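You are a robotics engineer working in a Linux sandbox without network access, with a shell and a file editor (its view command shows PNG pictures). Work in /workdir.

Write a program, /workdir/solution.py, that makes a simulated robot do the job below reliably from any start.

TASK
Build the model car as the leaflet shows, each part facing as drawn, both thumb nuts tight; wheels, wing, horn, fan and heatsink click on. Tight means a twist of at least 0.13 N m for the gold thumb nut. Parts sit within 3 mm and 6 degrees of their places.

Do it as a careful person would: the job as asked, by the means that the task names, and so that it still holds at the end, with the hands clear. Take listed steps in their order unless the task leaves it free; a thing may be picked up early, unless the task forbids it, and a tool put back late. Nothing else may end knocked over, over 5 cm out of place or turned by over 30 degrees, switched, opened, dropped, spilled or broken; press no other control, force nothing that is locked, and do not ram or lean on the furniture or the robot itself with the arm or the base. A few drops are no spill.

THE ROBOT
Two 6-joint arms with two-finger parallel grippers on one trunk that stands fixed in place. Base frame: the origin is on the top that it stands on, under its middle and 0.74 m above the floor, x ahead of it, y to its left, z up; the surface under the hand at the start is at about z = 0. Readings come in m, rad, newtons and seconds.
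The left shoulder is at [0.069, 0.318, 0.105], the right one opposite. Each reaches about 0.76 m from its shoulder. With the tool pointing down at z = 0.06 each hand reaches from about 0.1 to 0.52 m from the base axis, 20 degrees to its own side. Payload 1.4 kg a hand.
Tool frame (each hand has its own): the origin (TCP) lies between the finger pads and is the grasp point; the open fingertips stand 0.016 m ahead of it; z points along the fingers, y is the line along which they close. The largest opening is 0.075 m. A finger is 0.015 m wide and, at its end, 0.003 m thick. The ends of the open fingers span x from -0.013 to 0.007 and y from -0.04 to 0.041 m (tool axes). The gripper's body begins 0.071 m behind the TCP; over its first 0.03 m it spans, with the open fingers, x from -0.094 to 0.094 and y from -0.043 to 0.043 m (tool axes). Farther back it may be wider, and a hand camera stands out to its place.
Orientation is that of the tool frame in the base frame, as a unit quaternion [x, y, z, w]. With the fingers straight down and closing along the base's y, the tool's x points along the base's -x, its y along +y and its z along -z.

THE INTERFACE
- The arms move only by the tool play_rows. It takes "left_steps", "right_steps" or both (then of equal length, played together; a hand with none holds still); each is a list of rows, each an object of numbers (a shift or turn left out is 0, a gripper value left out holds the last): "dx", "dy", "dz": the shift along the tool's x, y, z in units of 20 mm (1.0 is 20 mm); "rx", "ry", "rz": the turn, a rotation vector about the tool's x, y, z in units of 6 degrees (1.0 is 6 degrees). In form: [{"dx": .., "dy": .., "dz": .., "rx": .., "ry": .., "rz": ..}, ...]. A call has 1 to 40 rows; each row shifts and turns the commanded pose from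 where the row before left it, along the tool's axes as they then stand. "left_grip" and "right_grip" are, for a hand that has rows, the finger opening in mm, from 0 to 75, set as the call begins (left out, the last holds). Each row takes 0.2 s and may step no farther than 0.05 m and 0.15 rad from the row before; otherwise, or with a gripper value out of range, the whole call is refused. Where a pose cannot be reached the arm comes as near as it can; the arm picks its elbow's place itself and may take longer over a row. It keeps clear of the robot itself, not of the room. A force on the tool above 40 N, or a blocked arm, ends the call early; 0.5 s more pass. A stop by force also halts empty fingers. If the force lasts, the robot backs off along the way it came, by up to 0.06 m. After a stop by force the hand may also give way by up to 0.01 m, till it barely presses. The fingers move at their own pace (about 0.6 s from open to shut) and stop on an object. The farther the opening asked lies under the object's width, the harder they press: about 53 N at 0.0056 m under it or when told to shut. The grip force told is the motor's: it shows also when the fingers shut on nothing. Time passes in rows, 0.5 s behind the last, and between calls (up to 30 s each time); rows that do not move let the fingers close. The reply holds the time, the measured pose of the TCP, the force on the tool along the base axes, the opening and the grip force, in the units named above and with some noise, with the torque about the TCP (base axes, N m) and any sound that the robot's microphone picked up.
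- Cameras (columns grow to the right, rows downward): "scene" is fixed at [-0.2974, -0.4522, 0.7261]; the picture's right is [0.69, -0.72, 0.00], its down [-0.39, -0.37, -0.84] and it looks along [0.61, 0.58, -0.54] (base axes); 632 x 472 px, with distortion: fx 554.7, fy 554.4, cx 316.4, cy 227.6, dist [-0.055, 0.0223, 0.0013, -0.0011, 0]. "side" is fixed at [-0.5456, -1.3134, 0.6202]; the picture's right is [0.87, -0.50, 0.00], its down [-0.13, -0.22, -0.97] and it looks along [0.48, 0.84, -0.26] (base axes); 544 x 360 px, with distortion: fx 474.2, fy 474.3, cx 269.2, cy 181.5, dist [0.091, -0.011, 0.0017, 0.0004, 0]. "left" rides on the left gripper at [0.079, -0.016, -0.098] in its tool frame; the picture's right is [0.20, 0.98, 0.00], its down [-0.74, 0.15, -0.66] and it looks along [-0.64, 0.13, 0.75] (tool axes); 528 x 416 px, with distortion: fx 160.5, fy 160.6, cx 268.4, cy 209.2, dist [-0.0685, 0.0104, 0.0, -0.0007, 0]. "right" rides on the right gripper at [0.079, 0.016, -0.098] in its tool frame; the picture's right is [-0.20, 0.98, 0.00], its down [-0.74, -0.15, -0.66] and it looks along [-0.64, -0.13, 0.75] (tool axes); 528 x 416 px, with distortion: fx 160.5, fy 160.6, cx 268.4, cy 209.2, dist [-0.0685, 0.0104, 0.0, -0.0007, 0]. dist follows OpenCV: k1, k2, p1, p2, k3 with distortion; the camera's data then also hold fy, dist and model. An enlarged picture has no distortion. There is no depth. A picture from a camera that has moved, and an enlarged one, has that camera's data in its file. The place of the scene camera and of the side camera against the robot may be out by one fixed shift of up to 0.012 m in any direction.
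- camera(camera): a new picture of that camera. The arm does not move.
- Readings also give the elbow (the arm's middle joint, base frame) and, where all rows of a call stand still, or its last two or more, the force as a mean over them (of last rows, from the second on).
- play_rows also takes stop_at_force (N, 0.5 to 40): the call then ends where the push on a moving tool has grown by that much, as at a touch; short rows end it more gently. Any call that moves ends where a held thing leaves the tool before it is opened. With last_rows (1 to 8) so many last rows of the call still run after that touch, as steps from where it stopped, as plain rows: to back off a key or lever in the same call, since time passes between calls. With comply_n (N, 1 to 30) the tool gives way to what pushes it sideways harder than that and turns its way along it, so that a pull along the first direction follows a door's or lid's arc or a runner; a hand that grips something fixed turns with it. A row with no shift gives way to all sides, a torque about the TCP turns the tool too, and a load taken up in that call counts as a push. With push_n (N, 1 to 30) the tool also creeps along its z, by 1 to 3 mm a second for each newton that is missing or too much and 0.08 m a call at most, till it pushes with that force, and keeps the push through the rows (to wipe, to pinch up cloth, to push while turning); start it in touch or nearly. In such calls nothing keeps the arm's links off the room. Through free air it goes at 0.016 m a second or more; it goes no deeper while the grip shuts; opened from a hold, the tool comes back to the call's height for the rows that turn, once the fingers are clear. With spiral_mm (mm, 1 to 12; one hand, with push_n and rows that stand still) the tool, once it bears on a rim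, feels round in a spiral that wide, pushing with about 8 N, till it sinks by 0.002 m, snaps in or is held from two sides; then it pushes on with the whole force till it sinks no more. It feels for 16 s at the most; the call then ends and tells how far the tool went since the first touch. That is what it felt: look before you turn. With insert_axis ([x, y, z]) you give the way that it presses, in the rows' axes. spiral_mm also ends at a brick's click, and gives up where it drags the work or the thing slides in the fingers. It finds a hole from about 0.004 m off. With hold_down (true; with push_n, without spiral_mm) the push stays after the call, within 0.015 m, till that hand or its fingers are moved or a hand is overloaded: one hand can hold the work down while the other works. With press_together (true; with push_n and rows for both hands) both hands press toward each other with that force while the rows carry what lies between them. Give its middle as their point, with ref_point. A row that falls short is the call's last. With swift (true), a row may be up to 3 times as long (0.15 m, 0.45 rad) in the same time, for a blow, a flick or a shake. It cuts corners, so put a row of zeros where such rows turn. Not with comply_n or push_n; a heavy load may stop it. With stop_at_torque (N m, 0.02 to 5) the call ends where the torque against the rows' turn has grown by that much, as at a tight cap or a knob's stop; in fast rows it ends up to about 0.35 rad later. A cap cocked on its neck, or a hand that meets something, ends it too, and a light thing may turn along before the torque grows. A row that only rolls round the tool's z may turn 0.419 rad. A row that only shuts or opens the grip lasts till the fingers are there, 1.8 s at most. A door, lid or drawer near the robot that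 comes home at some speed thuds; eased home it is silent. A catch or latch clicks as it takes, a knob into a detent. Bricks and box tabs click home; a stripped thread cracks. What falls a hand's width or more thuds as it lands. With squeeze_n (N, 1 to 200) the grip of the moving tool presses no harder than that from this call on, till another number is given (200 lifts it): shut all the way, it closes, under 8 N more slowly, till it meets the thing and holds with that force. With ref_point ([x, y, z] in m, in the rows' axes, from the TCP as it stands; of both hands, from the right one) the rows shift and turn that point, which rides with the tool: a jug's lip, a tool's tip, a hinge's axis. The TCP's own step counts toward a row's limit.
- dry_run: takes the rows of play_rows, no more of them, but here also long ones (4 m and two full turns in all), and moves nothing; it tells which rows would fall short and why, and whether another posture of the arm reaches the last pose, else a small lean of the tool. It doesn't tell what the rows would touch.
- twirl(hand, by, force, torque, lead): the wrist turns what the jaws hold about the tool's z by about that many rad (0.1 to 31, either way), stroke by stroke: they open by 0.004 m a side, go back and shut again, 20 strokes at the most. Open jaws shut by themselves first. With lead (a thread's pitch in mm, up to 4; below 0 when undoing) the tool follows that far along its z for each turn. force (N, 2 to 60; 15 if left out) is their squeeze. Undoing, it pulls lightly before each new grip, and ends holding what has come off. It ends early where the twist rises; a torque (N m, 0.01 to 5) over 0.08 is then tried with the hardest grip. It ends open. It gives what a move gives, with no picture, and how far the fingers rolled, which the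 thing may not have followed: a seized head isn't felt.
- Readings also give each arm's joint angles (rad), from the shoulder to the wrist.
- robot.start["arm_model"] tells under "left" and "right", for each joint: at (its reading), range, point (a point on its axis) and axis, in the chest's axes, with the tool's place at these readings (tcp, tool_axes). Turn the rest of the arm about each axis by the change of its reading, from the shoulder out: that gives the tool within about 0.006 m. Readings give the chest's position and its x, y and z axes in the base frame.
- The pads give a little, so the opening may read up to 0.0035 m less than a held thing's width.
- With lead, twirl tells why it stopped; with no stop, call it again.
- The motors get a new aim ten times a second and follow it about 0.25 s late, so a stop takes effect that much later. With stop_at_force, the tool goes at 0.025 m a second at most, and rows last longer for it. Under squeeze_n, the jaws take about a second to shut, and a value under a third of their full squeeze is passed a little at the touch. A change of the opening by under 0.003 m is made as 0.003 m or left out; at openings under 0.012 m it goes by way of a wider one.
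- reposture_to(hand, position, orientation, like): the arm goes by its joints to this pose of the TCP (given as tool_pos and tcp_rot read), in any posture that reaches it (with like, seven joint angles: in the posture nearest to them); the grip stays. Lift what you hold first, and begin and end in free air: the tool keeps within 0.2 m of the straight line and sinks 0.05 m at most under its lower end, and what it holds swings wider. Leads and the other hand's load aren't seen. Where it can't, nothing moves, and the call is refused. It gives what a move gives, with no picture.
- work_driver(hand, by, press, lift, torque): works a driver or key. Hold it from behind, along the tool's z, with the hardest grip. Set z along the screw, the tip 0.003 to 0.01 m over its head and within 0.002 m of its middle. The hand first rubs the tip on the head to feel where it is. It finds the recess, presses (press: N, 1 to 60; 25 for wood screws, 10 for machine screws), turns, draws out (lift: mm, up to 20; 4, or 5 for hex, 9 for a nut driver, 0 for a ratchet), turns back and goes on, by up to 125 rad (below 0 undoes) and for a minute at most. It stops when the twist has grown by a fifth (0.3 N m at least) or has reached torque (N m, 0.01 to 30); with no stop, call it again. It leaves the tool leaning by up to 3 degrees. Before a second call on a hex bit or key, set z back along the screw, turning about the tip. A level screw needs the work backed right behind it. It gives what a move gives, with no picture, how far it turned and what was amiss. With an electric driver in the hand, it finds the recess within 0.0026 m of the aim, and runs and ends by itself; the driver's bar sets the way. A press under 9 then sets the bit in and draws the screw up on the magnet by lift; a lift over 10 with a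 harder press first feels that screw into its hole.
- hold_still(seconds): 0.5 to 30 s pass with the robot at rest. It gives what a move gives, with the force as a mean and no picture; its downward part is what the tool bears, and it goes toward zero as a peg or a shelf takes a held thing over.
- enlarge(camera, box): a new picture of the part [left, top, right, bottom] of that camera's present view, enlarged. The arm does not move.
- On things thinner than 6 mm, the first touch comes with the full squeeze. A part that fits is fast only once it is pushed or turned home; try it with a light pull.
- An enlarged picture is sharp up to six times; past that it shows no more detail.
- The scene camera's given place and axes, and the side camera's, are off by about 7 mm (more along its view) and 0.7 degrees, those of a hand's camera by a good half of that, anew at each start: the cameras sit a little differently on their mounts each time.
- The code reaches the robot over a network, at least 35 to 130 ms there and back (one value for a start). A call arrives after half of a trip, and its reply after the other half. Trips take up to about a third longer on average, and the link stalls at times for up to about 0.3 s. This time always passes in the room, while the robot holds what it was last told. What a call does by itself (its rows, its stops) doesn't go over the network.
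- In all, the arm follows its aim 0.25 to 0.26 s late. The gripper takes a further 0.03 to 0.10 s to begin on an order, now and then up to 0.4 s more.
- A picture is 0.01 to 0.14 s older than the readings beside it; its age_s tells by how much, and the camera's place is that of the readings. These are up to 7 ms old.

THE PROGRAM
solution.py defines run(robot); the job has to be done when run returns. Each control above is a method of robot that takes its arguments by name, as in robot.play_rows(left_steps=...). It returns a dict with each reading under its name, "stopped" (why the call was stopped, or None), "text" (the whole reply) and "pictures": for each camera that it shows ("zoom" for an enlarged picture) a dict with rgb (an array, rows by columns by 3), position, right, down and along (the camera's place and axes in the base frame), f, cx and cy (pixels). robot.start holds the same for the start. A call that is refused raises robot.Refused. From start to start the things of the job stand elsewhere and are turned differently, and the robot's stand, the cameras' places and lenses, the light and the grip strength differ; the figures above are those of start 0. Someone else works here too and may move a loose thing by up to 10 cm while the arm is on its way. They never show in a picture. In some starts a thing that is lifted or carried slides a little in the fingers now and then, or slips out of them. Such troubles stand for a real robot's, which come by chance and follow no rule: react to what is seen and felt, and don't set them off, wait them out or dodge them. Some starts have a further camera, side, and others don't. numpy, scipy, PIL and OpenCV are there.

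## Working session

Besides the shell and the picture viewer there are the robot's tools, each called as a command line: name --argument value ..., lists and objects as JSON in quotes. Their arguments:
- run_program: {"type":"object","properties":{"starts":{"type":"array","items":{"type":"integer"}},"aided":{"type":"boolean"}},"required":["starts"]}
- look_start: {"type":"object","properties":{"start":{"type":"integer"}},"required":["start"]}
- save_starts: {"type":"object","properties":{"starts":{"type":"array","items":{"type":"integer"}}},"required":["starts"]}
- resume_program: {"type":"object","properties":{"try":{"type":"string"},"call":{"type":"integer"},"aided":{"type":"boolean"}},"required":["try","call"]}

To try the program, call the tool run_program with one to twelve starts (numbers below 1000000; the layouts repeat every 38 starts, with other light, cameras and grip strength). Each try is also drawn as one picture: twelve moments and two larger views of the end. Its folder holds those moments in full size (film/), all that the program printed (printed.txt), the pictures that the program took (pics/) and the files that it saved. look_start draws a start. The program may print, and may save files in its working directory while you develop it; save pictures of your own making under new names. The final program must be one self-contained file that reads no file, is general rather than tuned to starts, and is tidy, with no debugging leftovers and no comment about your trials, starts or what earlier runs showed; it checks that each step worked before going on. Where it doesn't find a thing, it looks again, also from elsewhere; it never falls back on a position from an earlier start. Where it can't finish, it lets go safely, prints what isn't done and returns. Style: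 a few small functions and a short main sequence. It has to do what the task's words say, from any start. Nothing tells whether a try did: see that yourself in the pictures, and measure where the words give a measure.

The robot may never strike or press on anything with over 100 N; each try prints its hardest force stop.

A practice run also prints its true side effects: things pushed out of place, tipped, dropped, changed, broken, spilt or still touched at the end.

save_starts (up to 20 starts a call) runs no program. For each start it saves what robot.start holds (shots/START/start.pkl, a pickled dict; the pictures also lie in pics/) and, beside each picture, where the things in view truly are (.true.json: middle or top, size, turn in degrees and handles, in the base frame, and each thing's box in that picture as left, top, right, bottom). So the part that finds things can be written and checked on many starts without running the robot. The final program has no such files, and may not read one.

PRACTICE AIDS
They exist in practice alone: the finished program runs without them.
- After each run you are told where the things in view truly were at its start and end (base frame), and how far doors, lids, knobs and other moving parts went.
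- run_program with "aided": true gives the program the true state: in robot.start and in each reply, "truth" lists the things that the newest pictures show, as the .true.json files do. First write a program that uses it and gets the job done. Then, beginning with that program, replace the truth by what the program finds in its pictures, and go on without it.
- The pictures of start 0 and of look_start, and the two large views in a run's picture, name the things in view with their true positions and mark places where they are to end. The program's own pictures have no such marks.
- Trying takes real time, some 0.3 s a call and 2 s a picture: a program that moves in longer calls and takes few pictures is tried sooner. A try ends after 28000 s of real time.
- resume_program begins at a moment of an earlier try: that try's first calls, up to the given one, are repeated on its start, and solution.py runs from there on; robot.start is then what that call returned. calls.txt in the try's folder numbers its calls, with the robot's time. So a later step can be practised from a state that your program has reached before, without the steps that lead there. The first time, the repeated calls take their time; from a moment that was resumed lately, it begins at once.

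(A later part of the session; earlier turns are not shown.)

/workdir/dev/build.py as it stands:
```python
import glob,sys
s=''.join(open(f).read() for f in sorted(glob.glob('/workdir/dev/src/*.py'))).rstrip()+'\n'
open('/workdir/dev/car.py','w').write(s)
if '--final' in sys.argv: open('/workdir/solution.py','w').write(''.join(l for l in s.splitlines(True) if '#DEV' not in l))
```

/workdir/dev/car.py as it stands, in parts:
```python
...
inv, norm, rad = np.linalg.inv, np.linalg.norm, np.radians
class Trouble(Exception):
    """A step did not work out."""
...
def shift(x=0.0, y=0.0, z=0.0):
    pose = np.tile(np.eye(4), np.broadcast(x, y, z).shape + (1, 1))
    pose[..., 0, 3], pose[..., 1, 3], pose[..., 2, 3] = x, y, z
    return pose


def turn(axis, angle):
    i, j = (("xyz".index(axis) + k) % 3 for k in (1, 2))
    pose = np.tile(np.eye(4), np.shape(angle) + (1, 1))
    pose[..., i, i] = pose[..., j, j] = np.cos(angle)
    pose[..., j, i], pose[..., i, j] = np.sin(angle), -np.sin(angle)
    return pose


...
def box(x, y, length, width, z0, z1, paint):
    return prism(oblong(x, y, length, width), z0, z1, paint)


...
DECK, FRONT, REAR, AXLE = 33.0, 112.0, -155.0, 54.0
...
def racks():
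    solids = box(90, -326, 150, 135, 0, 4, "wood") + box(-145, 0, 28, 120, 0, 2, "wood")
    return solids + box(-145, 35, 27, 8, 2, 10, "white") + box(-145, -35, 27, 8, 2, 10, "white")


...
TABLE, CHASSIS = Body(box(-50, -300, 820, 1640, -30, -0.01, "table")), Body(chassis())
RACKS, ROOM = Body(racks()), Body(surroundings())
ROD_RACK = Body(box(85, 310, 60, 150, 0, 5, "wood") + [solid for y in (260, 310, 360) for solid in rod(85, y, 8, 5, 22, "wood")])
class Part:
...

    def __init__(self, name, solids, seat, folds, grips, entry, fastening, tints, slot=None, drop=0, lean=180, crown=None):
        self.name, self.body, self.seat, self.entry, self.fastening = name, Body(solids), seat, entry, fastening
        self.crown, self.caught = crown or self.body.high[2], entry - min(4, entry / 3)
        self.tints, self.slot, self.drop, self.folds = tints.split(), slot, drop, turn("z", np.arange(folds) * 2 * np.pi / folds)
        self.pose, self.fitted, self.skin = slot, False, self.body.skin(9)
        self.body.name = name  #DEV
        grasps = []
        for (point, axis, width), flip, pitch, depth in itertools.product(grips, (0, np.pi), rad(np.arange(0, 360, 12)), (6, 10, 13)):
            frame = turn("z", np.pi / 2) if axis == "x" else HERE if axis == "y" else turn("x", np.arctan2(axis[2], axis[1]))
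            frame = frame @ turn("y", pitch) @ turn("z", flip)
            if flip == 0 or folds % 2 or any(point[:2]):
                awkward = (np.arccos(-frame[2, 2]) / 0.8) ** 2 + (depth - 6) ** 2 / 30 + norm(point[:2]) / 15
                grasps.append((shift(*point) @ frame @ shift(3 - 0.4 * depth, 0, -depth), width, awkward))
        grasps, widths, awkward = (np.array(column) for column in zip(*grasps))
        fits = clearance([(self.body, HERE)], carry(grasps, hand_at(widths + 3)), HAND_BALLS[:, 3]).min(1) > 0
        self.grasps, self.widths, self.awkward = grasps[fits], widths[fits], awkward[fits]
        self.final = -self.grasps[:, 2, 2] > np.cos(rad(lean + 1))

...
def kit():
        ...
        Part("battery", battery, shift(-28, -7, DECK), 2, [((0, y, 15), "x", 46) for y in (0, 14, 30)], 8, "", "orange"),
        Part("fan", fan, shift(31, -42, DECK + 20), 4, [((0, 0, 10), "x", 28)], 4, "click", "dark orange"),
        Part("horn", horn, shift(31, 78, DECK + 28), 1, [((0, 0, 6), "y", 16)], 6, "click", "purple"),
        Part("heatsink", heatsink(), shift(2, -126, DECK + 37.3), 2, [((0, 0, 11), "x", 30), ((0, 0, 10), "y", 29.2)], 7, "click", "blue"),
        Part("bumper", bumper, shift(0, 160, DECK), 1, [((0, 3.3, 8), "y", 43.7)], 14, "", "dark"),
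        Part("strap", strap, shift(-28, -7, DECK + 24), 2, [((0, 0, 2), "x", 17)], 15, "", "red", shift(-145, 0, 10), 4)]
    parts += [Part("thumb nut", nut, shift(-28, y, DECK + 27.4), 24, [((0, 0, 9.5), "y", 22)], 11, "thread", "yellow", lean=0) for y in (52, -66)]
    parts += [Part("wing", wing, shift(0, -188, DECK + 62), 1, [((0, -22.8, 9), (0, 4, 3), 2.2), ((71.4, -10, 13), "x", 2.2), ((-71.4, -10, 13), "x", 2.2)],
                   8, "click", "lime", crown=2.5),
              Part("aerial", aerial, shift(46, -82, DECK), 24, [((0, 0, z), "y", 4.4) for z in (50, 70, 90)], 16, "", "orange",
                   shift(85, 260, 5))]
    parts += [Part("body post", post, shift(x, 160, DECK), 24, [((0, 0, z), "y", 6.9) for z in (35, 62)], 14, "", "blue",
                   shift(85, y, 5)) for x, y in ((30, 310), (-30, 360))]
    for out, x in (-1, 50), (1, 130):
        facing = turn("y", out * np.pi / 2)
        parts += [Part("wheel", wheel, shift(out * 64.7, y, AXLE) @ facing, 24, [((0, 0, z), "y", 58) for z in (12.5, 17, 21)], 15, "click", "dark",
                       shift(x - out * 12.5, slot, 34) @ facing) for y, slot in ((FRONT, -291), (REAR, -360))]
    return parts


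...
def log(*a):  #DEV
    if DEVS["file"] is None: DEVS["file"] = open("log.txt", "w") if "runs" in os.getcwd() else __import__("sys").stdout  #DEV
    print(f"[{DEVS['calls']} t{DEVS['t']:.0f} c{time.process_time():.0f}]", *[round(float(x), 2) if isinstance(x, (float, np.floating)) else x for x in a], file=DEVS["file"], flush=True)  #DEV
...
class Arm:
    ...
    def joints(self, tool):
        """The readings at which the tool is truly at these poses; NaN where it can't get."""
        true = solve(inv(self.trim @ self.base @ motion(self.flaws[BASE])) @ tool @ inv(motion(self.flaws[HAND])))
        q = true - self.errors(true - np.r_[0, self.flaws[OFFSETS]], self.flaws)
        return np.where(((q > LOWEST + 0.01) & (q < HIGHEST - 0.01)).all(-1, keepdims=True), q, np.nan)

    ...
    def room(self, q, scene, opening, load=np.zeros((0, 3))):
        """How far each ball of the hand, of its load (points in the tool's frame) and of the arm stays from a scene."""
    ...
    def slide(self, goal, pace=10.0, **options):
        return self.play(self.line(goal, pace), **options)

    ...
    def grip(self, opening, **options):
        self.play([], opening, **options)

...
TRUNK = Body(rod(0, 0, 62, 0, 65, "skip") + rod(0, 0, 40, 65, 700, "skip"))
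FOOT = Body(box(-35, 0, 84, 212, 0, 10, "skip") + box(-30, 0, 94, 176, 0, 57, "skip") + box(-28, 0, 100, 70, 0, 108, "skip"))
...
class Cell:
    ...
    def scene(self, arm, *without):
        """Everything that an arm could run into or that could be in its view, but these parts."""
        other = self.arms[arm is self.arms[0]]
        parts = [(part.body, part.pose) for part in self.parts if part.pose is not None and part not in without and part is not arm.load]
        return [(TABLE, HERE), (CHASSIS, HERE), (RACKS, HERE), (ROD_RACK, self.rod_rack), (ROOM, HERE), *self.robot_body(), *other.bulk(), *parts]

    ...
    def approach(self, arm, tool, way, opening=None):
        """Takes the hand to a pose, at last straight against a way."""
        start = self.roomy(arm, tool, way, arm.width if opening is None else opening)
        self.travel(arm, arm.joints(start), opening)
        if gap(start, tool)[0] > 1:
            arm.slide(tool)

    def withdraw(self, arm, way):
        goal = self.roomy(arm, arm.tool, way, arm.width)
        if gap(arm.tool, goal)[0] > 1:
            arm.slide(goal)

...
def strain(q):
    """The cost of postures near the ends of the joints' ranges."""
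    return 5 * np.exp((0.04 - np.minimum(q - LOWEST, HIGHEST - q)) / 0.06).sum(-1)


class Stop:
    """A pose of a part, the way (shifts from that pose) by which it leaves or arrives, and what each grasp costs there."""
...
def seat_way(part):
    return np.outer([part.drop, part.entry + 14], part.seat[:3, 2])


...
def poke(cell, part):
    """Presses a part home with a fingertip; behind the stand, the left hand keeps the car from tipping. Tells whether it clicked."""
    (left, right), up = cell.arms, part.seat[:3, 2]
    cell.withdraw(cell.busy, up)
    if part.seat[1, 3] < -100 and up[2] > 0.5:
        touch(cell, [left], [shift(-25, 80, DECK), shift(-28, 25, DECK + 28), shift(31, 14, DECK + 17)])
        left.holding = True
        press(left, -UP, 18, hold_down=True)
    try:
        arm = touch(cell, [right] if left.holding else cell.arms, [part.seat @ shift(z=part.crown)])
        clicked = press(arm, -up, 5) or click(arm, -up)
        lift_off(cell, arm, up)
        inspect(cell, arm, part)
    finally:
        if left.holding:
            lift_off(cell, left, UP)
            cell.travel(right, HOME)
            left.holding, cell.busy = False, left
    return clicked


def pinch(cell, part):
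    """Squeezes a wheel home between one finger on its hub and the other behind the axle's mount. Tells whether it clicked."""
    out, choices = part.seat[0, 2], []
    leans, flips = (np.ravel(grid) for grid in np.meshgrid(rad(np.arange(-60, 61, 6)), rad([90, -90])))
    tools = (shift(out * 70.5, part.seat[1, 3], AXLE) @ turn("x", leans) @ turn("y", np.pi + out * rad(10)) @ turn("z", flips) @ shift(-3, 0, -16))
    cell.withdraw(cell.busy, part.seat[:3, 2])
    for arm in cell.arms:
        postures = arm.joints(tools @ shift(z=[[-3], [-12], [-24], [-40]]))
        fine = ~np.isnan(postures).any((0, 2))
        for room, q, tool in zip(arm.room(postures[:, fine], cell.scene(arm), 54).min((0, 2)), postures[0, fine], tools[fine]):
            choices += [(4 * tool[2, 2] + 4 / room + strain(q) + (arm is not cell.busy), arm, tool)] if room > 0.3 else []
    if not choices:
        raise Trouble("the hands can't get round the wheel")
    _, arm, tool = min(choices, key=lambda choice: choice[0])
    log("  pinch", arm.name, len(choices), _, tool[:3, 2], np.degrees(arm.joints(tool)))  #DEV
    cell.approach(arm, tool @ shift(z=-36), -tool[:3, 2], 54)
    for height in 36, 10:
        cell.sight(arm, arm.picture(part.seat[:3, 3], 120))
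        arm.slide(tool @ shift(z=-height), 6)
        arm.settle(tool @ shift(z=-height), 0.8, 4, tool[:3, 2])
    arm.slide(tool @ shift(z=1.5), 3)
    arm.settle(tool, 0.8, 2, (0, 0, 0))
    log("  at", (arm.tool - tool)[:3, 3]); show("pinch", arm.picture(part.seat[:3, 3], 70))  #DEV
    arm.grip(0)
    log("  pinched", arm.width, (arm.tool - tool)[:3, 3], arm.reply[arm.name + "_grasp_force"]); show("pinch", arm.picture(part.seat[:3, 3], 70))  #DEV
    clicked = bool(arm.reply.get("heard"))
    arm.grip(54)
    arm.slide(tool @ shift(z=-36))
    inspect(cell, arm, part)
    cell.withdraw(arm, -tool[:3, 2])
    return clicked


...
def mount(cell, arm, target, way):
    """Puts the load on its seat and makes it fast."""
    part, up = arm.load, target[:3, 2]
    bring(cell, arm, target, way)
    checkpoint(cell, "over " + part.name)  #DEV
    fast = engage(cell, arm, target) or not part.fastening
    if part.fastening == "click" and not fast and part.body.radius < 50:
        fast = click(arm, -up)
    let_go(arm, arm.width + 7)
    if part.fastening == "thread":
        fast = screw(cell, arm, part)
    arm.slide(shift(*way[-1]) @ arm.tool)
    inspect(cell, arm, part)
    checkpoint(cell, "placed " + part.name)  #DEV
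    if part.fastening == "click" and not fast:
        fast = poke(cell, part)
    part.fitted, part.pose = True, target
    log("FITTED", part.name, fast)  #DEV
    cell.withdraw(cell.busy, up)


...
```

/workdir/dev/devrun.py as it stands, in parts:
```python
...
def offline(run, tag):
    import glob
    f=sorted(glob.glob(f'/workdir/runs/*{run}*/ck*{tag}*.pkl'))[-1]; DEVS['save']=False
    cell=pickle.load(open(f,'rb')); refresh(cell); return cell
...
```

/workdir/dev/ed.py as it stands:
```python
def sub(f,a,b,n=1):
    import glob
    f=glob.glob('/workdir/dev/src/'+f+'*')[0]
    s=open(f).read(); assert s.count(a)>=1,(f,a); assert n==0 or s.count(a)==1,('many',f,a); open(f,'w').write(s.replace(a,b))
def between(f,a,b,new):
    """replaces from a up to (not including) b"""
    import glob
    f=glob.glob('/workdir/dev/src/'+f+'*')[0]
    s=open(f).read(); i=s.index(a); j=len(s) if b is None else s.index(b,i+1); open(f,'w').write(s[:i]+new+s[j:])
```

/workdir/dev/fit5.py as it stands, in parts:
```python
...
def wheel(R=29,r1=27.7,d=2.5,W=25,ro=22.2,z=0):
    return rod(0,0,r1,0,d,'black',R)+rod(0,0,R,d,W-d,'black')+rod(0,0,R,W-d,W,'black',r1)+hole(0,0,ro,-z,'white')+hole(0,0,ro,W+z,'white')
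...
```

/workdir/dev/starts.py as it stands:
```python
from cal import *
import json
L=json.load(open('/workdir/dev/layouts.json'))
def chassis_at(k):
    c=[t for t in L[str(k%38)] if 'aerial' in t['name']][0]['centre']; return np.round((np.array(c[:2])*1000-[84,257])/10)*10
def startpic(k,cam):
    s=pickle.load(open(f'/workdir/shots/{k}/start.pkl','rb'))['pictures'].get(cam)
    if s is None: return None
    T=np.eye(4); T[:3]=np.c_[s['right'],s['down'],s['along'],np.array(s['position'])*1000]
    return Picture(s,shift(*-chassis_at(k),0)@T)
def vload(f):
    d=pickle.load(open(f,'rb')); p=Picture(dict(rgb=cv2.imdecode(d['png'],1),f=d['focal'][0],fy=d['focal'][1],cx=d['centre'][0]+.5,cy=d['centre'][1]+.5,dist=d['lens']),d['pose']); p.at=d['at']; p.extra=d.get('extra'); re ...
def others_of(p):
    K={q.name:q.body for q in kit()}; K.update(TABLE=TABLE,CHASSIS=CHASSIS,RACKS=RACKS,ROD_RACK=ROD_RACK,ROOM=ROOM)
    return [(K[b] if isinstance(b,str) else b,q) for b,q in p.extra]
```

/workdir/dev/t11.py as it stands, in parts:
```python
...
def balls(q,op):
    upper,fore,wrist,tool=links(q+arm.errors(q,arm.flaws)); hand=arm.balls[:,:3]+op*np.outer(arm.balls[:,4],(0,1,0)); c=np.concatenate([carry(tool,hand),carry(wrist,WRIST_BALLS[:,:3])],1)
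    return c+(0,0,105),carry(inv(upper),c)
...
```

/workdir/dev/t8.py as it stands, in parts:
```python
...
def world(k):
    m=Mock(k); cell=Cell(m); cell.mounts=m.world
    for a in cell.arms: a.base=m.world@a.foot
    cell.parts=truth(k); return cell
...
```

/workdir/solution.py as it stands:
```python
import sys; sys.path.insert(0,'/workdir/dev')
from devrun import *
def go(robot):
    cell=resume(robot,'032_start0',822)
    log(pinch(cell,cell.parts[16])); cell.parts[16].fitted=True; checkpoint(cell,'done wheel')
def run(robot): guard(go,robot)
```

```bash
cd /workdir; export OMP_NUM_THREADS=1; cat dev/t8.py; cat > /tmp/t.py <<'E'
import sys; sys.path.insert(0,'/workdir/dev')
from devrun import *
cell=offline('032','placed_wheel')
names={id(TABLE):'TABLE',id(CHASSIS):'CHASSIS',id(RACKS):'RACKS',id(ROD_RACK):'ROD_RACK',id(ROOM):'ROOM',id(TRUNK):'TRUNK',id(FOOT):'FOOT'}
for i in 17,18,19:
  part=cell.parts[i]; part.pose=part.seat@shift(z=1); out=part.seat[0,2]
  for tilt in 10,5:
    leans, flips = (np.ravel(grid) for grid in np.meshgrid(rad(np.arange(-90, 91, 6)), rad([90, -90])))
    tools = (shift(out * 70.5, part.seat[1, 3], AXLE) @ turn("x", leans) @ turn("y", np.pi + out * rad(tilt)) @ turn("z", flips) @ shift(-3, 0, -16))
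    for arm in cell.arms:
        P = arm.joints(tools @ shift(z=[[-3], [-12], [-24], [-40]])); fine=~np.isnan(P).any((0,2)); print(i,tilt,arm.name,fine.sum())
        if not fine.any(): continue
        sc=cell.scene(arm); R=arm.room(P[:,fine],sc,54); best=R.min((0,2))
        for j in np.argsort(-best)[:3]:
            k,b=np.unravel_index(R[:,j].argmin(),R[:,j].shape); r=[arm.room(P[k,fine][j],[e],54)[b] for e in sc]; e=sc[np.argmin(r)]
            print('    ',np.degrees([leans[fine][j],flips[fine][j]]),best[j].round(1),k,arm.balls[b,:3] if b<len(arm.balls) else 'arm',names.get(id(e[0]),getattr(e[0],'name','other')),np.degrees(P[0,fine][j]).round())
E
python3 /tmp/t.py
```

```text
from mock import *
car.DEVS['save']=False
def world(k):
    m=Mock(k); cell=Cell(m); cell.mounts=m.world
    for a in cell.arms: a.base=m.world@a.foot
    cell.parts=truth(k); return cell
if __name__=='__main__':
  for k in map(int,sys.argv[1:]):
    cell=world(k); print('== layout',k)
    for p in cell.parts:
        if p.pose is not None:
            try:
                for _ in range(3):
                    s,e,g=plan(cell,p); p.pose=e.pose
                    if e.pose is p.seat: break
            except Trouble as t: print('TROUBLE',t)
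        p.pose=p.seat
17 10 left 19
     [-54.  90.] 1.9 0 [ 3.12  3.27 -3.  ] CHASSIS [-27. -14. 142.   6.  40.  42.]
     [-36.  90.] 1.9 0 [ 3.12  3.27 -3.  ] CHASSIS [-36.  -8. 128.  24.  22.  44.]
     [-60.  90.] 1.9 0 [ 3.12  3.27 -3.  ] motor [-23. -15. 146.  -2.  46.  40.]
17 10 right 14
     [  6. -90.] 2.2 0 [-10.65  -2.57   4.  ] CHASSIS [ 59.  42.  59.  70.   4. -28.]
     [ 12. -90.] -1.1 0 [  0.8   -7.26 -23.  ] wing [ 58.  35.  69.  60.   1. -28.]
     [ 18. -90.] -5.4 1 [  2.05  -4.78 -12.  ] wing [ 57.  30.  79.  51.  -2. -29.]
17 5 left 20
     [-30.  90.] -0.3 0 [ 3.12  3.27 -3.  ] CHASSIS [-37.  -2. 119.  34.  21.  47.]
     [-36.  90.] -0.3 0 [ 3.12  3.27 -3.  ] CHASSIS [-34.  -5. 124.  29.  27.  47.]
     [-42.  90.] -0.3 0 [ 3.12  3.27 -3.  ] CHASSIS [-31.  -7. 128.  24.  32.  48.]
17 5 right 15
     [  6. -90.] 0.6 0 [-10.65  -2.57   4.  ] CHASSIS [ 58.  46.  52.  76.  -0. -29.]
     [ 12. -90.] -1.5 0 [  0.8   -7.26 -23.  ] wing [ 56.  39.  64.  66.  -4. -30.]
     [ 30. -90.] -5.8 0 [  0.8   -7.26 -23.  ] wing [ 52.  23.  91.  39. -15. -30.]
18 10 left 0
18 10 right 0
18 5 left 22
     [ 12. -90.] 2.9 0 [ 5.25  1.51 14.4 ] CHASSIS [  8.  30.  78.  71. -13. -84.]
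     [  6. -90.] 2.9 0 [ 5.25  1.51 14.4 ] CHASSIS [ 10.  30.  77.  72.  -7. -81.]
     [ 18. -90.] 2.9 0 [ 2.16  1.51 14.4 ] CHASSIS [  5.  29.  78.  71. -18. -87.]
18 5 right 0
19 10 left 21
     [-30.  90.] 1.8 0 [-24.79  -4.78 -12.  ] wing [-23.  41.  61.  72.  32.  69.]
     [-36.  90.] -2.8 3 [ -2.26 -13.34 -50.  ] aerial [-20.  39.  66.  68.  38.  72.]
     [-24.  90.] -3.0 0 [-24.79  -4.78 -12.  ] wing [-25.  44.  55.  76.  27.  67.]
19 10 right 8
     [ 60. -90.] -7.3 2 [-14.86  10.19 -36.  ] wing [ 28.  48.  63.  42. -58. -49.]
     [ 48. -90.] -9.5 0 [ -0.67  10.19 -36.  ] wing [ 31.  56.  42.  64. -47. -52.]
     [ 72. -90.] -10.1 0 [  83.    15.7 -103. ] RACKS [ 26.  44.  80.  16. -68. -41.]
19 5 left 26
     [-30.  90.] 0.4 0 [-24.79  -4.78 -12.  ] wing [-23.  35.  70.  62.  30.  66.]
     [-24.  90.] -4.1 0 [-24.79  -4.78 -12.  ] wing [-25.  38.  65.  66.  24.  64.]
     [-18.  90.] -4.5 0 [-24.79  -4.78 -12.  ] wing [-28.  41.  59.  71.  19.  62.]
19 5 right 9
     [ 42. -90.] -8.0 0 [-10.54   7.26 -23.  ] wing [ 34.  53.  45.  61. -38. -48.]
     [ 60. -90.] -9.5 2 [-14.86  10.19 -36.  ] wing [ 29.  42.  74.  29. -54. -43.]
     [ 48. -90.] -9.8 0 [ -0.67  10.19 -36.  ] wing [ 32.  48.  57.  50. -44. -47.]
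```

```bash
cd /workdir; export OMP_NUM_THREADS=1; cat > /tmp/e.py <<'E'
import sys; sys.path.insert(0,'/workdir/dev')
from ed import *
between('90','def pinch(cell','    cell.approach(arm, tool @ shift(z=-36)','''def pinch_pose(cell, part):
    """The arm and the pose for a pinch: the outer finger slants so that its tip, not its blade, meets the wheel."""
    out, choices = part.seat[0, 2], []
    grids = np.meshgrid(rad(np.arange(-90, 91, 3)), rad([90, -90]), rad([13, 10, 7, 4, 1]), [-2.5, 0, 2.5])
    leans, flips, slants, asides = (np.ravel(grid) for grid in grids)
    tools = (shift(out * 70.5, part.seat[1, 3], AXLE) @ turn("x", leans) @ shift(-47 * out + 23.5 * out, 0, 3.8) @ turn("y", np.pi + out * slants)
             @ shift(-23.5 * out) @ turn("z", flips) @ shift(asides - 3, 0, -16))
    for arm in cell.arms:
        postures = arm.joints(tools @ shift(z=[[-2], [-12], [-24]]))
        fine = ~np.isnan(postures).any((0, 2))
        rooms = arm.room(postures[:, fine], cell.scene(arm), 54).min((0, 2))
        costs = tools[fine, 2, 2] + 4 / np.maximum(rooms, 0.01) + strain(postures[0, fine]) + np.abs(asides[fine]) / 4 + 60 * (slants[fine] - rad(10)) ** 2
        choices += [(cost + (arm is not cell.busy), arm, tool) for cost, tool in zip(costs, tools[fine]) if cost < 20]
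    if not choices:
        raise Trouble("the hands can't get round the wheel")
    _, arm, tool = min(choices, key=lambda choice: choice[0])
    log("  pinch", arm.name, len(choices), _, tool[:3, 2], np.degrees(arm.joints(tool)))  #DEV
    return arm, tool


def pinch(cell, part):
    """Squeezes a wheel home between one finger on its hub and the other behind the axle's mount. Tells whether it clicked."""
    cell.withdraw(cell.busy, part.seat[:3, 2])
    arm, tool = pinch_pose(cell, part)
''')
sub('90','shift(out * 70.5, part.seat[1, 3], AXLE) @ turn("x", leans) @ shift(-47 * out + 23.5 * out, 0, 3.8)','shift(out * 47, part.seat[1, 3], AXLE) @ turn("x", leans) @ shift(z=3.8)')
sub('30','shift(out * 64.7, y, AXLE)','shift(out * 65.3, y, AXLE)')
E
python3 /tmp/e.py; python3 dev/build.py; cat dev/mock.py | head -40; cat > dev/t9.py <<'E'
from t8 import *
import time
car.log=lambda *a:None
for k in map(int,sys.argv[1:]):
    cell=world(k); print('== layout',k,inv(cell.mounts)[:2,3])
    for p in cell.parts[:16]: p.pose=p.seat
    W=cell.parts[16:]
    for i,p in enumerate(W):
        ends=[Stop(cell,a,p,p.seat,seat_way(p),5,p.final) for a in cell.arms]
        starts=[Stop(cell,a,p,p.slot,[(0,0,0),(0,0,35)],8) for a in cell.arms]
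        o=W[i^1]; alt=[Stop(cell,a,o,o.slot,[(0,0,0),(0,0,35)],8) for a in cell.arms]
        f=lambda S:np.round([(s.costs+p.awkward).min() for s in S],1)
        g=lambda S:np.round([(s.costs+e.costs+p.awkward).min() for s,e in zip(S,ends)],1)
        p.pose=p.seat@shift(z=1)
        try: a,t=pinch_pose(cell,p); r=(a.name,t[:3,2].round(2),a.room(a.joints(t@shift(z=-2)),cell.scene(a),54).min().round(1))
        except Trouble: r=None
        print(16+i,'seat',f(ends),'rack',f(starts),'both',g(starts),'alt',g(alt),'pinch',*(r or ['NONE']))
E
cd dev; time python3 t9.py 0 1 3 5 6 8 9 10 12 26 27 32 33
```

```text
"""Ideal robot without contacts, for shaking out crashes."""
from starts import *
import car
class Mock:
    class Refused(Exception): pass
    def __init__(s,k,render=True):
        s.start=pickle.load(open(f'/workdir/shots/{k}/start.pkl','rb')); s.r=dict(s.start); s.world=shift(*-chassis_at(k),0)
        s.arms={n:Arm(s,n) for n in ('left','right')}; s.parts=truth(k); s.render=render
        for a in s.arms.values(): a.base=s.world@a.foot
    def play_rows(s,**o):
        for n,a in s.arms.items():
            if n+'_steps' in o:
                T=a.reading
                for r in o[n+'_steps']:
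                    v=np.array([r[k] for k in ('dx','dy','dz','rx','ry','rz')])*np.repeat([20,rad(6)],3); assert norm(v[:3])<50 and norm(v[3:])<.15+(.27 if norm(v[:5])<1e-6 else 0),v
                    T=T@motion(v)
                a.reading=T; a.q=solve(T); a.width=o.get(n+'_grip',a.width); q=a.q*a.sign+[0,0,0,0,np.pi/2,0]
                s.r=dict(s.r); s.r[n+'_joint angles']=np.insert(q,2,0); s.r[n+'_tool_pos']=(a.foot@T)[:3,3]/1000; s.r[n+'_width']=a.width/1000; s.r['time_s']+=.8+.2*len(o[n+'_steps']); s.r['text']=''
        return s.r
    def shot(s,n,d):
        a=s.arms[n]; p=Picture(d,a.tool@a.mount); h,w=d['rgb'].shape[:2]; uv=np.mgrid[:h:2,:w:2][::-1].reshape(2,-1).T+.5
        sc=[(TABLE,HERE),(CHASSIS,HERE),(RACKS,HERE),(Body(fingers(a.width,'black')),a.tool)]+[(q.body,q.pose) for q in s.parts if q.pose is not None]
        _,pa,no=cast(sc,p.pose[:3,3],p.rays(uv)); names,i=np.unique(pa,return_inverse=True)
        c=np.nan_to_num(np.array([PAINTS[x] for x in names],float),nan=110)[i]*(.7+.3*no[:,2:]+.1*no[:,:1])
        return dict(d,rgb=cv2.resize(c.reshape(h//2,w//2,3).astype(np.uint8),(w,h)))
    def camera(s,camera): return dict(pictures={camera:s.shot(camera,s.start['pictures'][camera]) if camera in s.arms else s.start['pictures'][camera]})
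    def enlarge(s,camera,box):
        d=s.start['pictures'][camera]; z=528/(box[2]-box[0]); e=dict(rgb=d['rgb'],f=d['f']*z,cx=(d['cx']-box[0])*z,cy=(d['cy']-box[1])*z)
        return dict(pictures=dict(zoom=s.shot(camera,e)))
def truth(k):
    parts=kit(); c=chassis_at(k); T=list(L[str(k%38)])
    for p in parts:
        if p.slot is not None: p.pose=p.slot; continue
        t=[t for t in T if t['name'].endswith(p.name)]
        if t:
            t=t[0]; T.remove(t); m=p.body.middle; p.pose=shift(*(np.array(t['centre'][:2])*1000-c),0)@turn('z',rad(t.get('turn',t.get('yaw',0))+90))@shift(-m[0],-m[1])
    return parts
== layout 0 [390. 230.]
16 seat [1.  2.9] rack [3.5 3.5] both [3.9 7.9] alt [3.1 4.9] pinch left [ 0.17  0.   -0.98] 2.8
17 seat [1.  0.6] rack [1.2 1.2] both [1.6 1.6] alt [3.8 3.8] pinch right [ 0.22  0.1  -0.97] 2.3
18 seat [4.9 inf] rack [8.3 8.9] both [8.8 inf] alt [inf inf] pinch left [-0.07  0.1  -0.99] 3.1
19 seat [8.6 inf] rack [8.4 5.9] both [inf inf] alt [inf inf] pinch left [-0.17 -0.54 -0.83] 2.7
== layout 1 [390.  30.]
16 seat [1.  0.7] rack [inf 3.5] both [inf 3.8] alt [inf 2.5] pinch left [ 0.17  0.   -0.98] 2.8
17 seat [0.7 1.1] rack [5.5 1.2] both [5.9 1.7] alt [inf 3.9] pinch right [ 0.22  0.   -0.97] 2.3
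18 seat [5.  6.4] rack [inf 7.5] both [inf 8.5] alt [inf 7.6] pinch left [-0.12 -0.58 -0.8 ] 2.9
19 seat [inf inf] rack [inf 5.9] both [inf inf] alt [inf inf] pinch right [-0.17  0.83 -0.54] 2.5
== layout 3 [390. -70.]
16 seat [1.  0.7] rack [inf 3.5] both [inf 3.8] alt [inf 2.5] pinch left [ 0.17  0.   -0.98] 2.8
17 seat [0.8 1.3] rack [inf 1.2] both [inf 1.9] alt [inf  4.] pinch right [ 0.22  0.   -0.97] 2.3
18 seat [5.2 6. ] rack [inf 7.5] both [inf 8.1] alt [inf  8.] pinch left [-0.12 -0.58 -0.8 ] 2.9
19 seat [inf 9.5] rack [inf 5.8] both [ inf 10.3] alt [inf inf] pinch right [-0.02  0.87 -0.5 ] 2.4
== layout 5 [390. 330.]
16 seat [0.8 inf] rack [3.5 3.5] both [3.8 inf] alt [ 3. inf] pinch left [ 0.17  0.   -0.98] 2.8
17 seat [1.  0.6] rack [1.2 1.2] both [1.6 1.6] alt [3.8 3.8] pinch left [ 0.22 -0.35 -0.91] 2.3
18 seat [ 5. inf] rack [ 7.5 11.9] both [7.9 inf] alt [inf inf] pinch left [-0.12  0.58 -0.8 ] 2.9
19 seat [8.4 inf] rack [7.  6.1] both [inf inf] alt [inf inf] pinch left [-0.12 -0.5  -0.86] 2.9
== layout 6 [390. 130.]
16 seat [1.1 1. ] rack [3.5 3.5] both [3.9 5.1] alt [inf 3.8] pinch left [ 0.17  0.   -0.98] 2.8
17 seat [0.8 0.9] rack [2.1 1.2] both [2.5 1.6] alt [3.9 3.8] pinch right [ 0.22  0.05 -0.97] 2.3
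18 seat [4.9 9.3] rack [11.9  7.5] both [ inf 10.8] alt [ inf 10.3] pinch left [-0.07 -0.31 -0.95] 3.1
19 seat [13.3  inf] rack [11.6  5.9] both [inf inf] alt [inf inf] pinch right [-0.17  0.83 -0.54] 2.5
== layout 8 [390. 380.]
16 seat [0.8 inf] rack [3.5 3.5] both [3.8 inf] alt [ 3. inf] pinch left [ 0.17  0.   -0.98] 2.8
17 seat [1.  0.7] rack [1.2 1.2] both [1.6 1.9] alt [3.8 4.8] pinch left [ 0.22 -0.1  -0.97] 2.3
18 seat [ 5. inf] rack [ 7.5 12.1] both [7.9 inf] alt [10.8  inf] pinch left [-0.12  0.58 -0.8 ] 2.9
19 seat [8.4 inf] rack [6.1 7. ] both [inf inf] alt [inf inf] pinch left [-0.07 -0.5  -0.86] 2.8
== layout 9 [390. 280.]
16 seat [0.8 3.3] rack [3.5 3.5] both [3.8 7.6] alt [3.  5.5] pinch left [ 0.17  0.   -0.98] 2.8
17 seat [1.  0.6] rack [1.2 1.2] both [1.6 1.6] alt [3.8 3.8] pinch left [ 0.22 -0.53 -0.82] 2.3
18 seat [ 5. inf] rack [ 8.3 10.3] both [8.8 inf] alt [inf inf] pinch left [-0.07  0.16 -0.99] 3.0
19 seat [8.4 inf] rack [7.  6.1] both [inf inf] alt [inf inf] pinch left [-0.17 -0.54 -0.83] 2.7
== layout 10 [390. 430.]
16 seat [0.8 inf] rack [3.5 3.5] both [3.8 inf] alt [ 3. inf] pinch left [ 0.17  0.   -0.98] 2.8
17 seat [1.1 1. ] rack [1.2 1.2] both [1.7 5.6] alt [ 4. inf] pinch left [ 0.22  0.   -0.97] 2.3
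18 seat [5.5 inf] rack [7.5 inf] both [7.9 inf] alt [9.3 inf] pinch left [-0.12  0.58 -0.8 ] 2.9
19 seat [8.4 inf] rack [5.8 7. ] both [11.6  inf] alt [inf inf] pinch left [-0.07 -0.5  -0.86] 2.8
== layout 12 [290. 380.]
16 seat [ 1. inf] rack [3.5 3.5] both [3.9 inf] alt [ 3. inf] pinch left [ 0.17  0.   -0.98] 2.8
17 seat [3.5 4.1] rack [1.2 1.2] both [3.8 5.1] alt [5.9 8.6] pinch left [ 0.22 -0.15 -0.96] 2.3
18 seat [4.8 inf] rack [ 5.3 10.3] both [6.7 inf] alt [8.5 inf] pinch left [-0.17  0.3  -0.94] 2.7
19 seat [8.3 inf] rack [4.7 4.9] both [8.7 inf] alt [9.6 inf] pinch left [-0.17 -0.54 -0.83] 2.7
== layout 26 [290. 330.]
16 seat [1.1 inf] rack [3.5 3.5] both [3.9 inf] alt [3.1 inf] pinch left [ 0.17  0.   -0.98] 2.8
17 seat [1.2 3.8] rack [1.2 1.2] both [1.8 4.1] alt [4.  8.8] pinch left [ 0.22 -0.44 -0.87] 2.3
18 seat [4.8 inf] rack [5.4 8.7] both [6.7 inf] alt [9.1 inf] pinch left [-0.17  0.3  -0.94] 2.7
19 seat [8.3 inf] rack [4.7 5. ] both [8.8 inf] alt [9.6 inf] pinch left [-0.17 -0.54 -0.83] 2.7
== layout 27 [340. 330.]
16 seat [ 1. inf] rack [3.5 3.5] both [3.9 inf] alt [ 3. inf] pinch left [ 0.17  0.   -0.98] 2.8
17 seat [1.  1.6] rack [1.2 1.2] both [1.6 2.2] alt [3.8 4.3] pinch left [ 0.22 -0.4  -0.89] 2.3
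18 seat [4.9 inf] rack [ 6.3 10.3] both [6.7 inf] alt [10.8  inf] pinch left [-0.12  0.21 -0.97] 2.9
19 seat [8.3 inf] rack [5.8 5.2] both [ 9. inf] alt [10.2  inf] pinch left [-0.17 -0.54 -0.83] 2.7
== layout 32 [340. 380.]
16 seat [0.8 inf] rack [3.5 3.5] both [3.8 inf] alt [ 3. inf] pinch left [ 0.17  0.   -0.98] 2.8
17 seat [2.7 2.5] rack [1.2 1.2] both [3.5 3. ] alt [5.7 5.2] pinch left [ 0.22 -0.1  -0.97] 2.3
18 seat [4.9 inf] rack [ 6.3 11.9] both [6.8 inf] alt [9.1 inf] pinch left [-0.12  0.4  -0.91] 2.9
19 seat [8.3 inf] rack [5.  6.1] both [ 9. inf] alt [9.7 inf] pinch left [-0.17 -0.54 -0.83] 2.7
== layout 33 [340. -20.]
16 seat [1.  1.1] rack [inf 3.5] both [inf 3.9] alt [inf 2.5] pinch left [ 0.17  0.   -0.98] 2.8
17 seat [1.4 1.2] rack [inf 1.2] both [inf 1.8] alt [inf  4.] pinch right [ 0.22  0.   -0.97] 2.3
18 seat [4.9 5.6] rack [inf 7.4] both [inf  8.] alt [inf 7.4] pinch left [-0.12 -0.4  -0.91] 2.9
19 seat [inf 8.5] rack [inf 4.9] both [inf 8.9] alt [ inf 10.5] pinch right [-0.12  0.83 -0.54] 2.7
real	2m21.932s
user	2m20.727s
sys	0m1.036s
```

```bash
cd /workdir; export OMP_NUM_THREADS=1; cat > dev/grid.py <<'E'
"""grid.py run n x0,x1,y0,y1,z ... : draws boxes over a saved picture"""
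from starts import *
import glob
def vpic(run,n):
    f=glob.glob(f'/workdir/runs/*{run}*/v{n:03d}_*.pkl')[0]; return vload(f)
E
grep -n "def vload" -A12 dev/starts.py; dev/mv 032 2 1.3 33 34 35 36
```

```text
11:def vload(f):
12-    d=pickle.load(open(f,'rb')); p=Picture(dict(rgb=cv2.imdecode(d['png'],1),f=d['focal'][0],fy=d['focal'][1],cx=d['centre'][0]+.5,cy=d['centre'][1]+.5,dist=d['lens']),d['pose']); p.at=d['at']; p.extra=d.get('extra'); return p
13-def others_of(p):
14-    K={q.name:q.body for q in kit()}; K.update(TABLE=TABLE,CHASSIS=CHASSIS,RACKS=RACKS,ROD_RACK=ROD_RACK,ROOM=ROOM)
15-    return [(K[b] if isinstance(b,str) else b,q) for b,q in p.extra]
```

View /tmp/a.png

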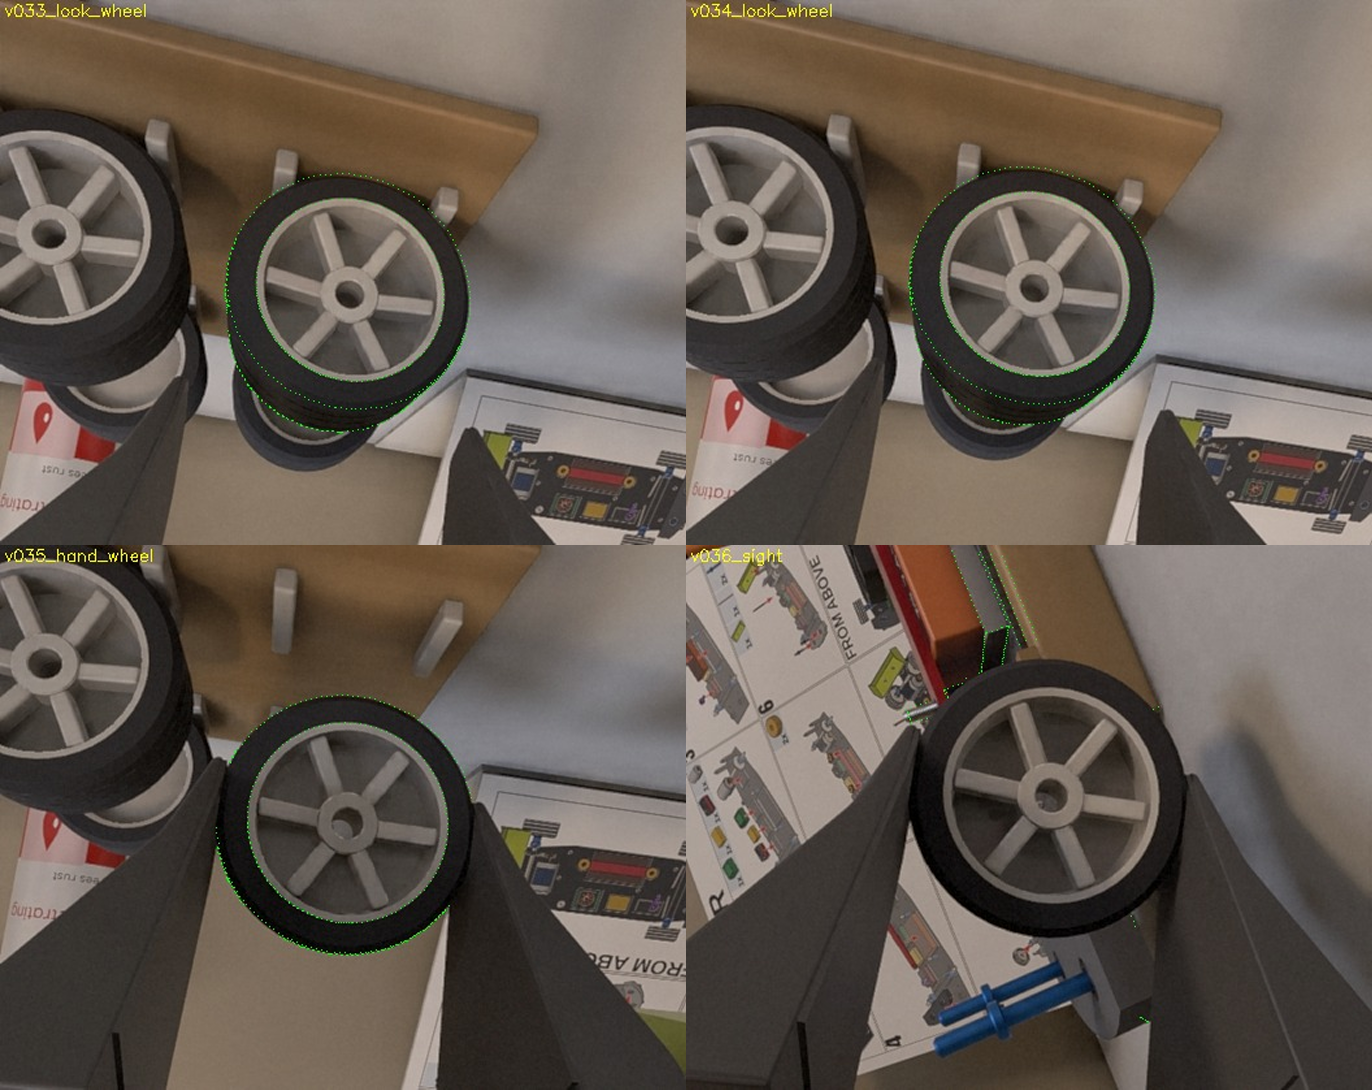

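```bash
cd /workdir; export OMP_NUM_THREADS=1; cat > /tmp/e.py <<'E'
import sys; sys.path.insert(0,'/workdir/dev')
from ed import *
sub('30','[((0, 0, z), "y", 58) for z in (12.5, 17, 21)], 15, "click", "dark",\n                       shift(x - out * 12.5, slot, 34) @ facing)',
 '[((24, 0, 12.5), (0, 0, 1), 25)], 15, "click", "dark",\n                       shift(x - out * 12.5, slot, 34) @ facing, 5)')
sub('30','''    return solids + box(-145, 35''','''    solids += [solid for x in (50, 130) for y in (-271, -311, -340, -380) for solid in box(x, y, 28, 5, 4, 12, "white")]
    return solids + box(-145, 35''')
E
python3 /tmp/e.py; python3 dev/build.py; cd dev; sed -i 's/try: a,t=pinch_pose/try:\n            if os.environ.get("P") is None: raise Trouble\n            a,t=pinch_pose/' t9.py;  time python3 t9.py 0 1 3 6 10 12 33
```

```text
== layout 0 [390. 230.]
16 seat [6.1 6.2] rack [9.2 5.8] both [9.7 6.5] alt [7.8 6.5] pinch NONE
17 seat [6.1 6.1] rack [5.9 5.8] both [16.1  6.4] alt [9.7 6.4] pinch NONE
18 seat [6.2 inf] rack [6.1 5.8] both [ 7. inf] alt [7.1 inf] pinch NONE
19 seat [6.7 inf] rack [6.  5.8] both [8.5 inf] alt [7.9 inf] pinch NONE
== layout 1 [390.  30.]
16 seat [6.1 6.1] rack [inf 5.8] both [inf 6.5] alt [inf 6.6] pinch NONE
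17 seat [6.1 6.1] rack [inf 5.8] both [inf 6.5] alt [inf 6.5] pinch NONE
18 seat [6.1 9.3] rack [inf 6.4] both [ inf 14.7] alt [ inf 14.7] pinch NONE
19 seat [inf 6.6] rack [inf 6.4] both [inf 9.3] alt [ inf 10.1] pinch NONE
== layout 3 [390. -70.]
16 seat [6.1 6.1] rack [inf 5.9] both [inf 6.8] alt [inf 6.6] pinch NONE
17 seat [6.1 6.1] rack [inf 5.8] both [inf 6.6] alt [inf 6.8] pinch NONE
18 seat [6.1 6.1] rack [inf 6.7] both [inf  8.] alt [inf 7.1] pinch NONE
19 seat [inf 6.7] rack [inf 5.9] both [inf 8.3] alt [inf  9.] pinch NONE
== layout 6 [390. 130.]
16 seat [6.1 6.1] rack [inf 5.8] both [inf 6.4] alt [9.8 6.5] pinch NONE
17 seat [6.1 6.1] rack [9.1 5.8] both [inf 6.5] alt [inf 6.4] pinch NONE
18 seat [6.1 inf] rack [7.3 5.9] both [8.5 inf] alt [inf inf] pinch NONE
19 seat [7.4 7.9] rack [inf  6.] both [inf 9.7] alt [10.5  8.7] pinch NONE
== layout 10 [390. 430.]
16 seat [6.1 inf] rack [5.9 5.8] both [ 8. inf] alt [7.5 inf] pinch NONE
17 seat [6.1 inf] rack [5.8 5.8] both [ 7. inf] alt [6.8 inf] pinch NONE
18 seat [6.1 inf] rack [5.9 6. ] both [7.2 inf] alt [ 7. inf] pinch NONE
19 seat [6.9 inf] rack [5.8 5.8] both [7.4 inf] alt [7.7 inf] pinch NONE
== layout 12 [290. 380.]
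16 seat [6.1 inf] rack [5.8 5.8] both [7.5 inf] alt [7.5 inf] pinch NONE
17 seat [6.1 7.8] rack [5.8 5.8] both [6.6 8.1] alt [6.6 8.1] pinch NONE
18 seat [6.1 inf] rack [5.8 5.8] both [6.6 inf] alt [6.6 inf] pinch NONE
19 seat [6.6 inf] rack [5.8 5.8] both [ 7. inf] alt [ 7. inf] pinch NONE
== layout 33 [340. -20.]
16 seat [6.1 6.1] rack [inf 5.8] both [inf 6.5] alt [inf 6.5] pinch NONE
17 seat [6.1 6.1] rack [inf 5.8] both [inf 6.5] alt [inf 6.5] pinch NONE
18 seat [6.1 6.1] rack [inf 5.9] both [inf 6.6] alt [inf 6.7] pinch NONE
19 seat [inf 6.5] rack [inf 5.8] both [inf 7.3] alt [inf 7.2] pinch NONE
real	1m5.568s
user	1m4.548s
sys	0m0.999s
```

```bash
cd /workdir; export OMP_NUM_THREADS=1; cat > /tmp/e.py <<'E'
import sys; sys.path.insert(0,'/workdir/dev')
from ed import *
sub('30','lean=180, crown=None):','lean=180, caught=None):')
sub('30','self.crown, self.caught = crown or self.body.high[2], entry - min(4, entry / 3)','self.caught = caught or entry - min(4, entry / 3)')
sub('30',', crown=2.5)',')')
sub('30','slot, 34) @ facing, 5)','slot, 34) @ facing, 5, caught=7.5)')
sub('90','[part.seat @ shift(z=part.crown)]','[part.seat @ shift(z=2.5 if part.name == "wing" else part.body.high[2])]')
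sub('90','not fast and part.body.radius < 50:','not fast and part.name not in ("wing", "wheel"):')
sub('90','fast = poke(cell, part)','fast = (pinch if part.name == "wheel" else poke)(cell, part)')
sub('90','cell.approach(arm, tool @ shift(z=-36), -tool[:3, 2], 54)\n    for height in 36, 10:','cell.approach(arm, tool @ shift(z=-24), -tool[:3, 2], 56)\n    for height in 24, 10:')
sub('90','arm.slide(tool @ shift(z=-36))','arm.slide(tool @ shift(z=-24))')
sub('90','arm.grip(54)','arm.grip(56)')
sub('90','cell.scene(arm), 54)','cell.scene(arm), 56)')
sub('90','@ shift(-23.5 * out)','@ shift(-24.5 * out)')
E
python3 /tmp/e.py; python3 dev/build.py; dev/res 034 done_wheel "cell.parts[16].pose=cell.parts[16].seat
    for i in (17,18,19): install(cell,cell.parts[i])"
```

```text
034_start0 841
```

resume_program --try "034_start0" --call 841

```text
start 0: the program ran to its end; ended at 2925 s after 301 calls; force stops 0; side effects: none; picture: runs/035_start0/film.png
truly, at the start (base frame, m): car motor middle [0.17, 0.039, 0.022], turned -103.0 degrees; steering servo middle [0.493, 0.254, 0.017], turned -130.0 degrees; yellow receiver middle [0.176, 0.287, 0.009], turned 139.0 degrees; green speed controller middle [0.3, 0.454, 0.012], turned -92.0 degrees; hardcase battery middle [0.259, 0.048, 0.012], turned -89.0 degrees; battery strap middle [0.245, 0.23, 0.012], turned -90.0 degrees; front bumper middle [0.075, 0.486, 0.008], turned 56.0 degrees; body post middle [0.475, 0.59, 0.04], turned -90.0 degrees; body post middle [0.475, 0.54, 0.04], turned -90.0 degrees; aerial tube middle [0.474, 0.487, 0.061], turned -90.0 degrees; motor heatsink middle [0.477, -0.203, 0.009], turned -142.0 degrees; steering horn middle [0.474, 0.4, 0.006], turned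 89.0 degrees; cooling fan middle [0.543, 0.563, 0.006], turned 17.0 degrees; gold thumb nut middle [0.123, 0.357, 0.007], turned -25.0 degrees; gold thumb nut middle [0.409, 0.444, 0.007], turned -63.0 degrees; rear wing middle [0.339, -0.066, 0.011], turned 3.0 degrees
truly, at the end (base frame, m): car motor middle [0.384, 0.103, 0.055], turned -90.0 degrees; steering servo middle [0.421, 0.297, 0.05], turned -90.0 degrees; yellow receiver middle [0.421, 0.243, 0.042], turned 90.0 degrees; green speed controller middle [0.421, 0.187, 0.045], turned 90.0 degrees; hardcase battery middle [0.362, 0.222, 0.045], turned -90.0 degrees; battery strap middle [0.361, 0.222, 0.059], turned -90.0 degrees; front bumper middle [0.39, 0.393, 0.041], turned -90.0 degrees; body post middle [0.36, 0.389, 0.068], turned -105.0 degrees; body post middle [0.42, 0.389, 0.068], turned -102.0 degrees; aerial tube middle [0.439, 0.146, 0.089], turned -149.0 degrees; motor heatsink middle [0.392, 0.103, 0.08], turned 90.0 degrees; cooling fan middle [0.421, 0.187, 0.059], turned 0.0 degrees; gold thumb nut middle [0.362, 0.163, 0.068], turned 79.0 degrees; rear wing middle [0.39, 0.037, 0.107], turned -90.0 degrees; car wheel middle [0.313, 0.341, 0.054], turned -90.0 degrees; car wheel middle [0.52, -0.061, 0.034], turned -90.0 degrees
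```

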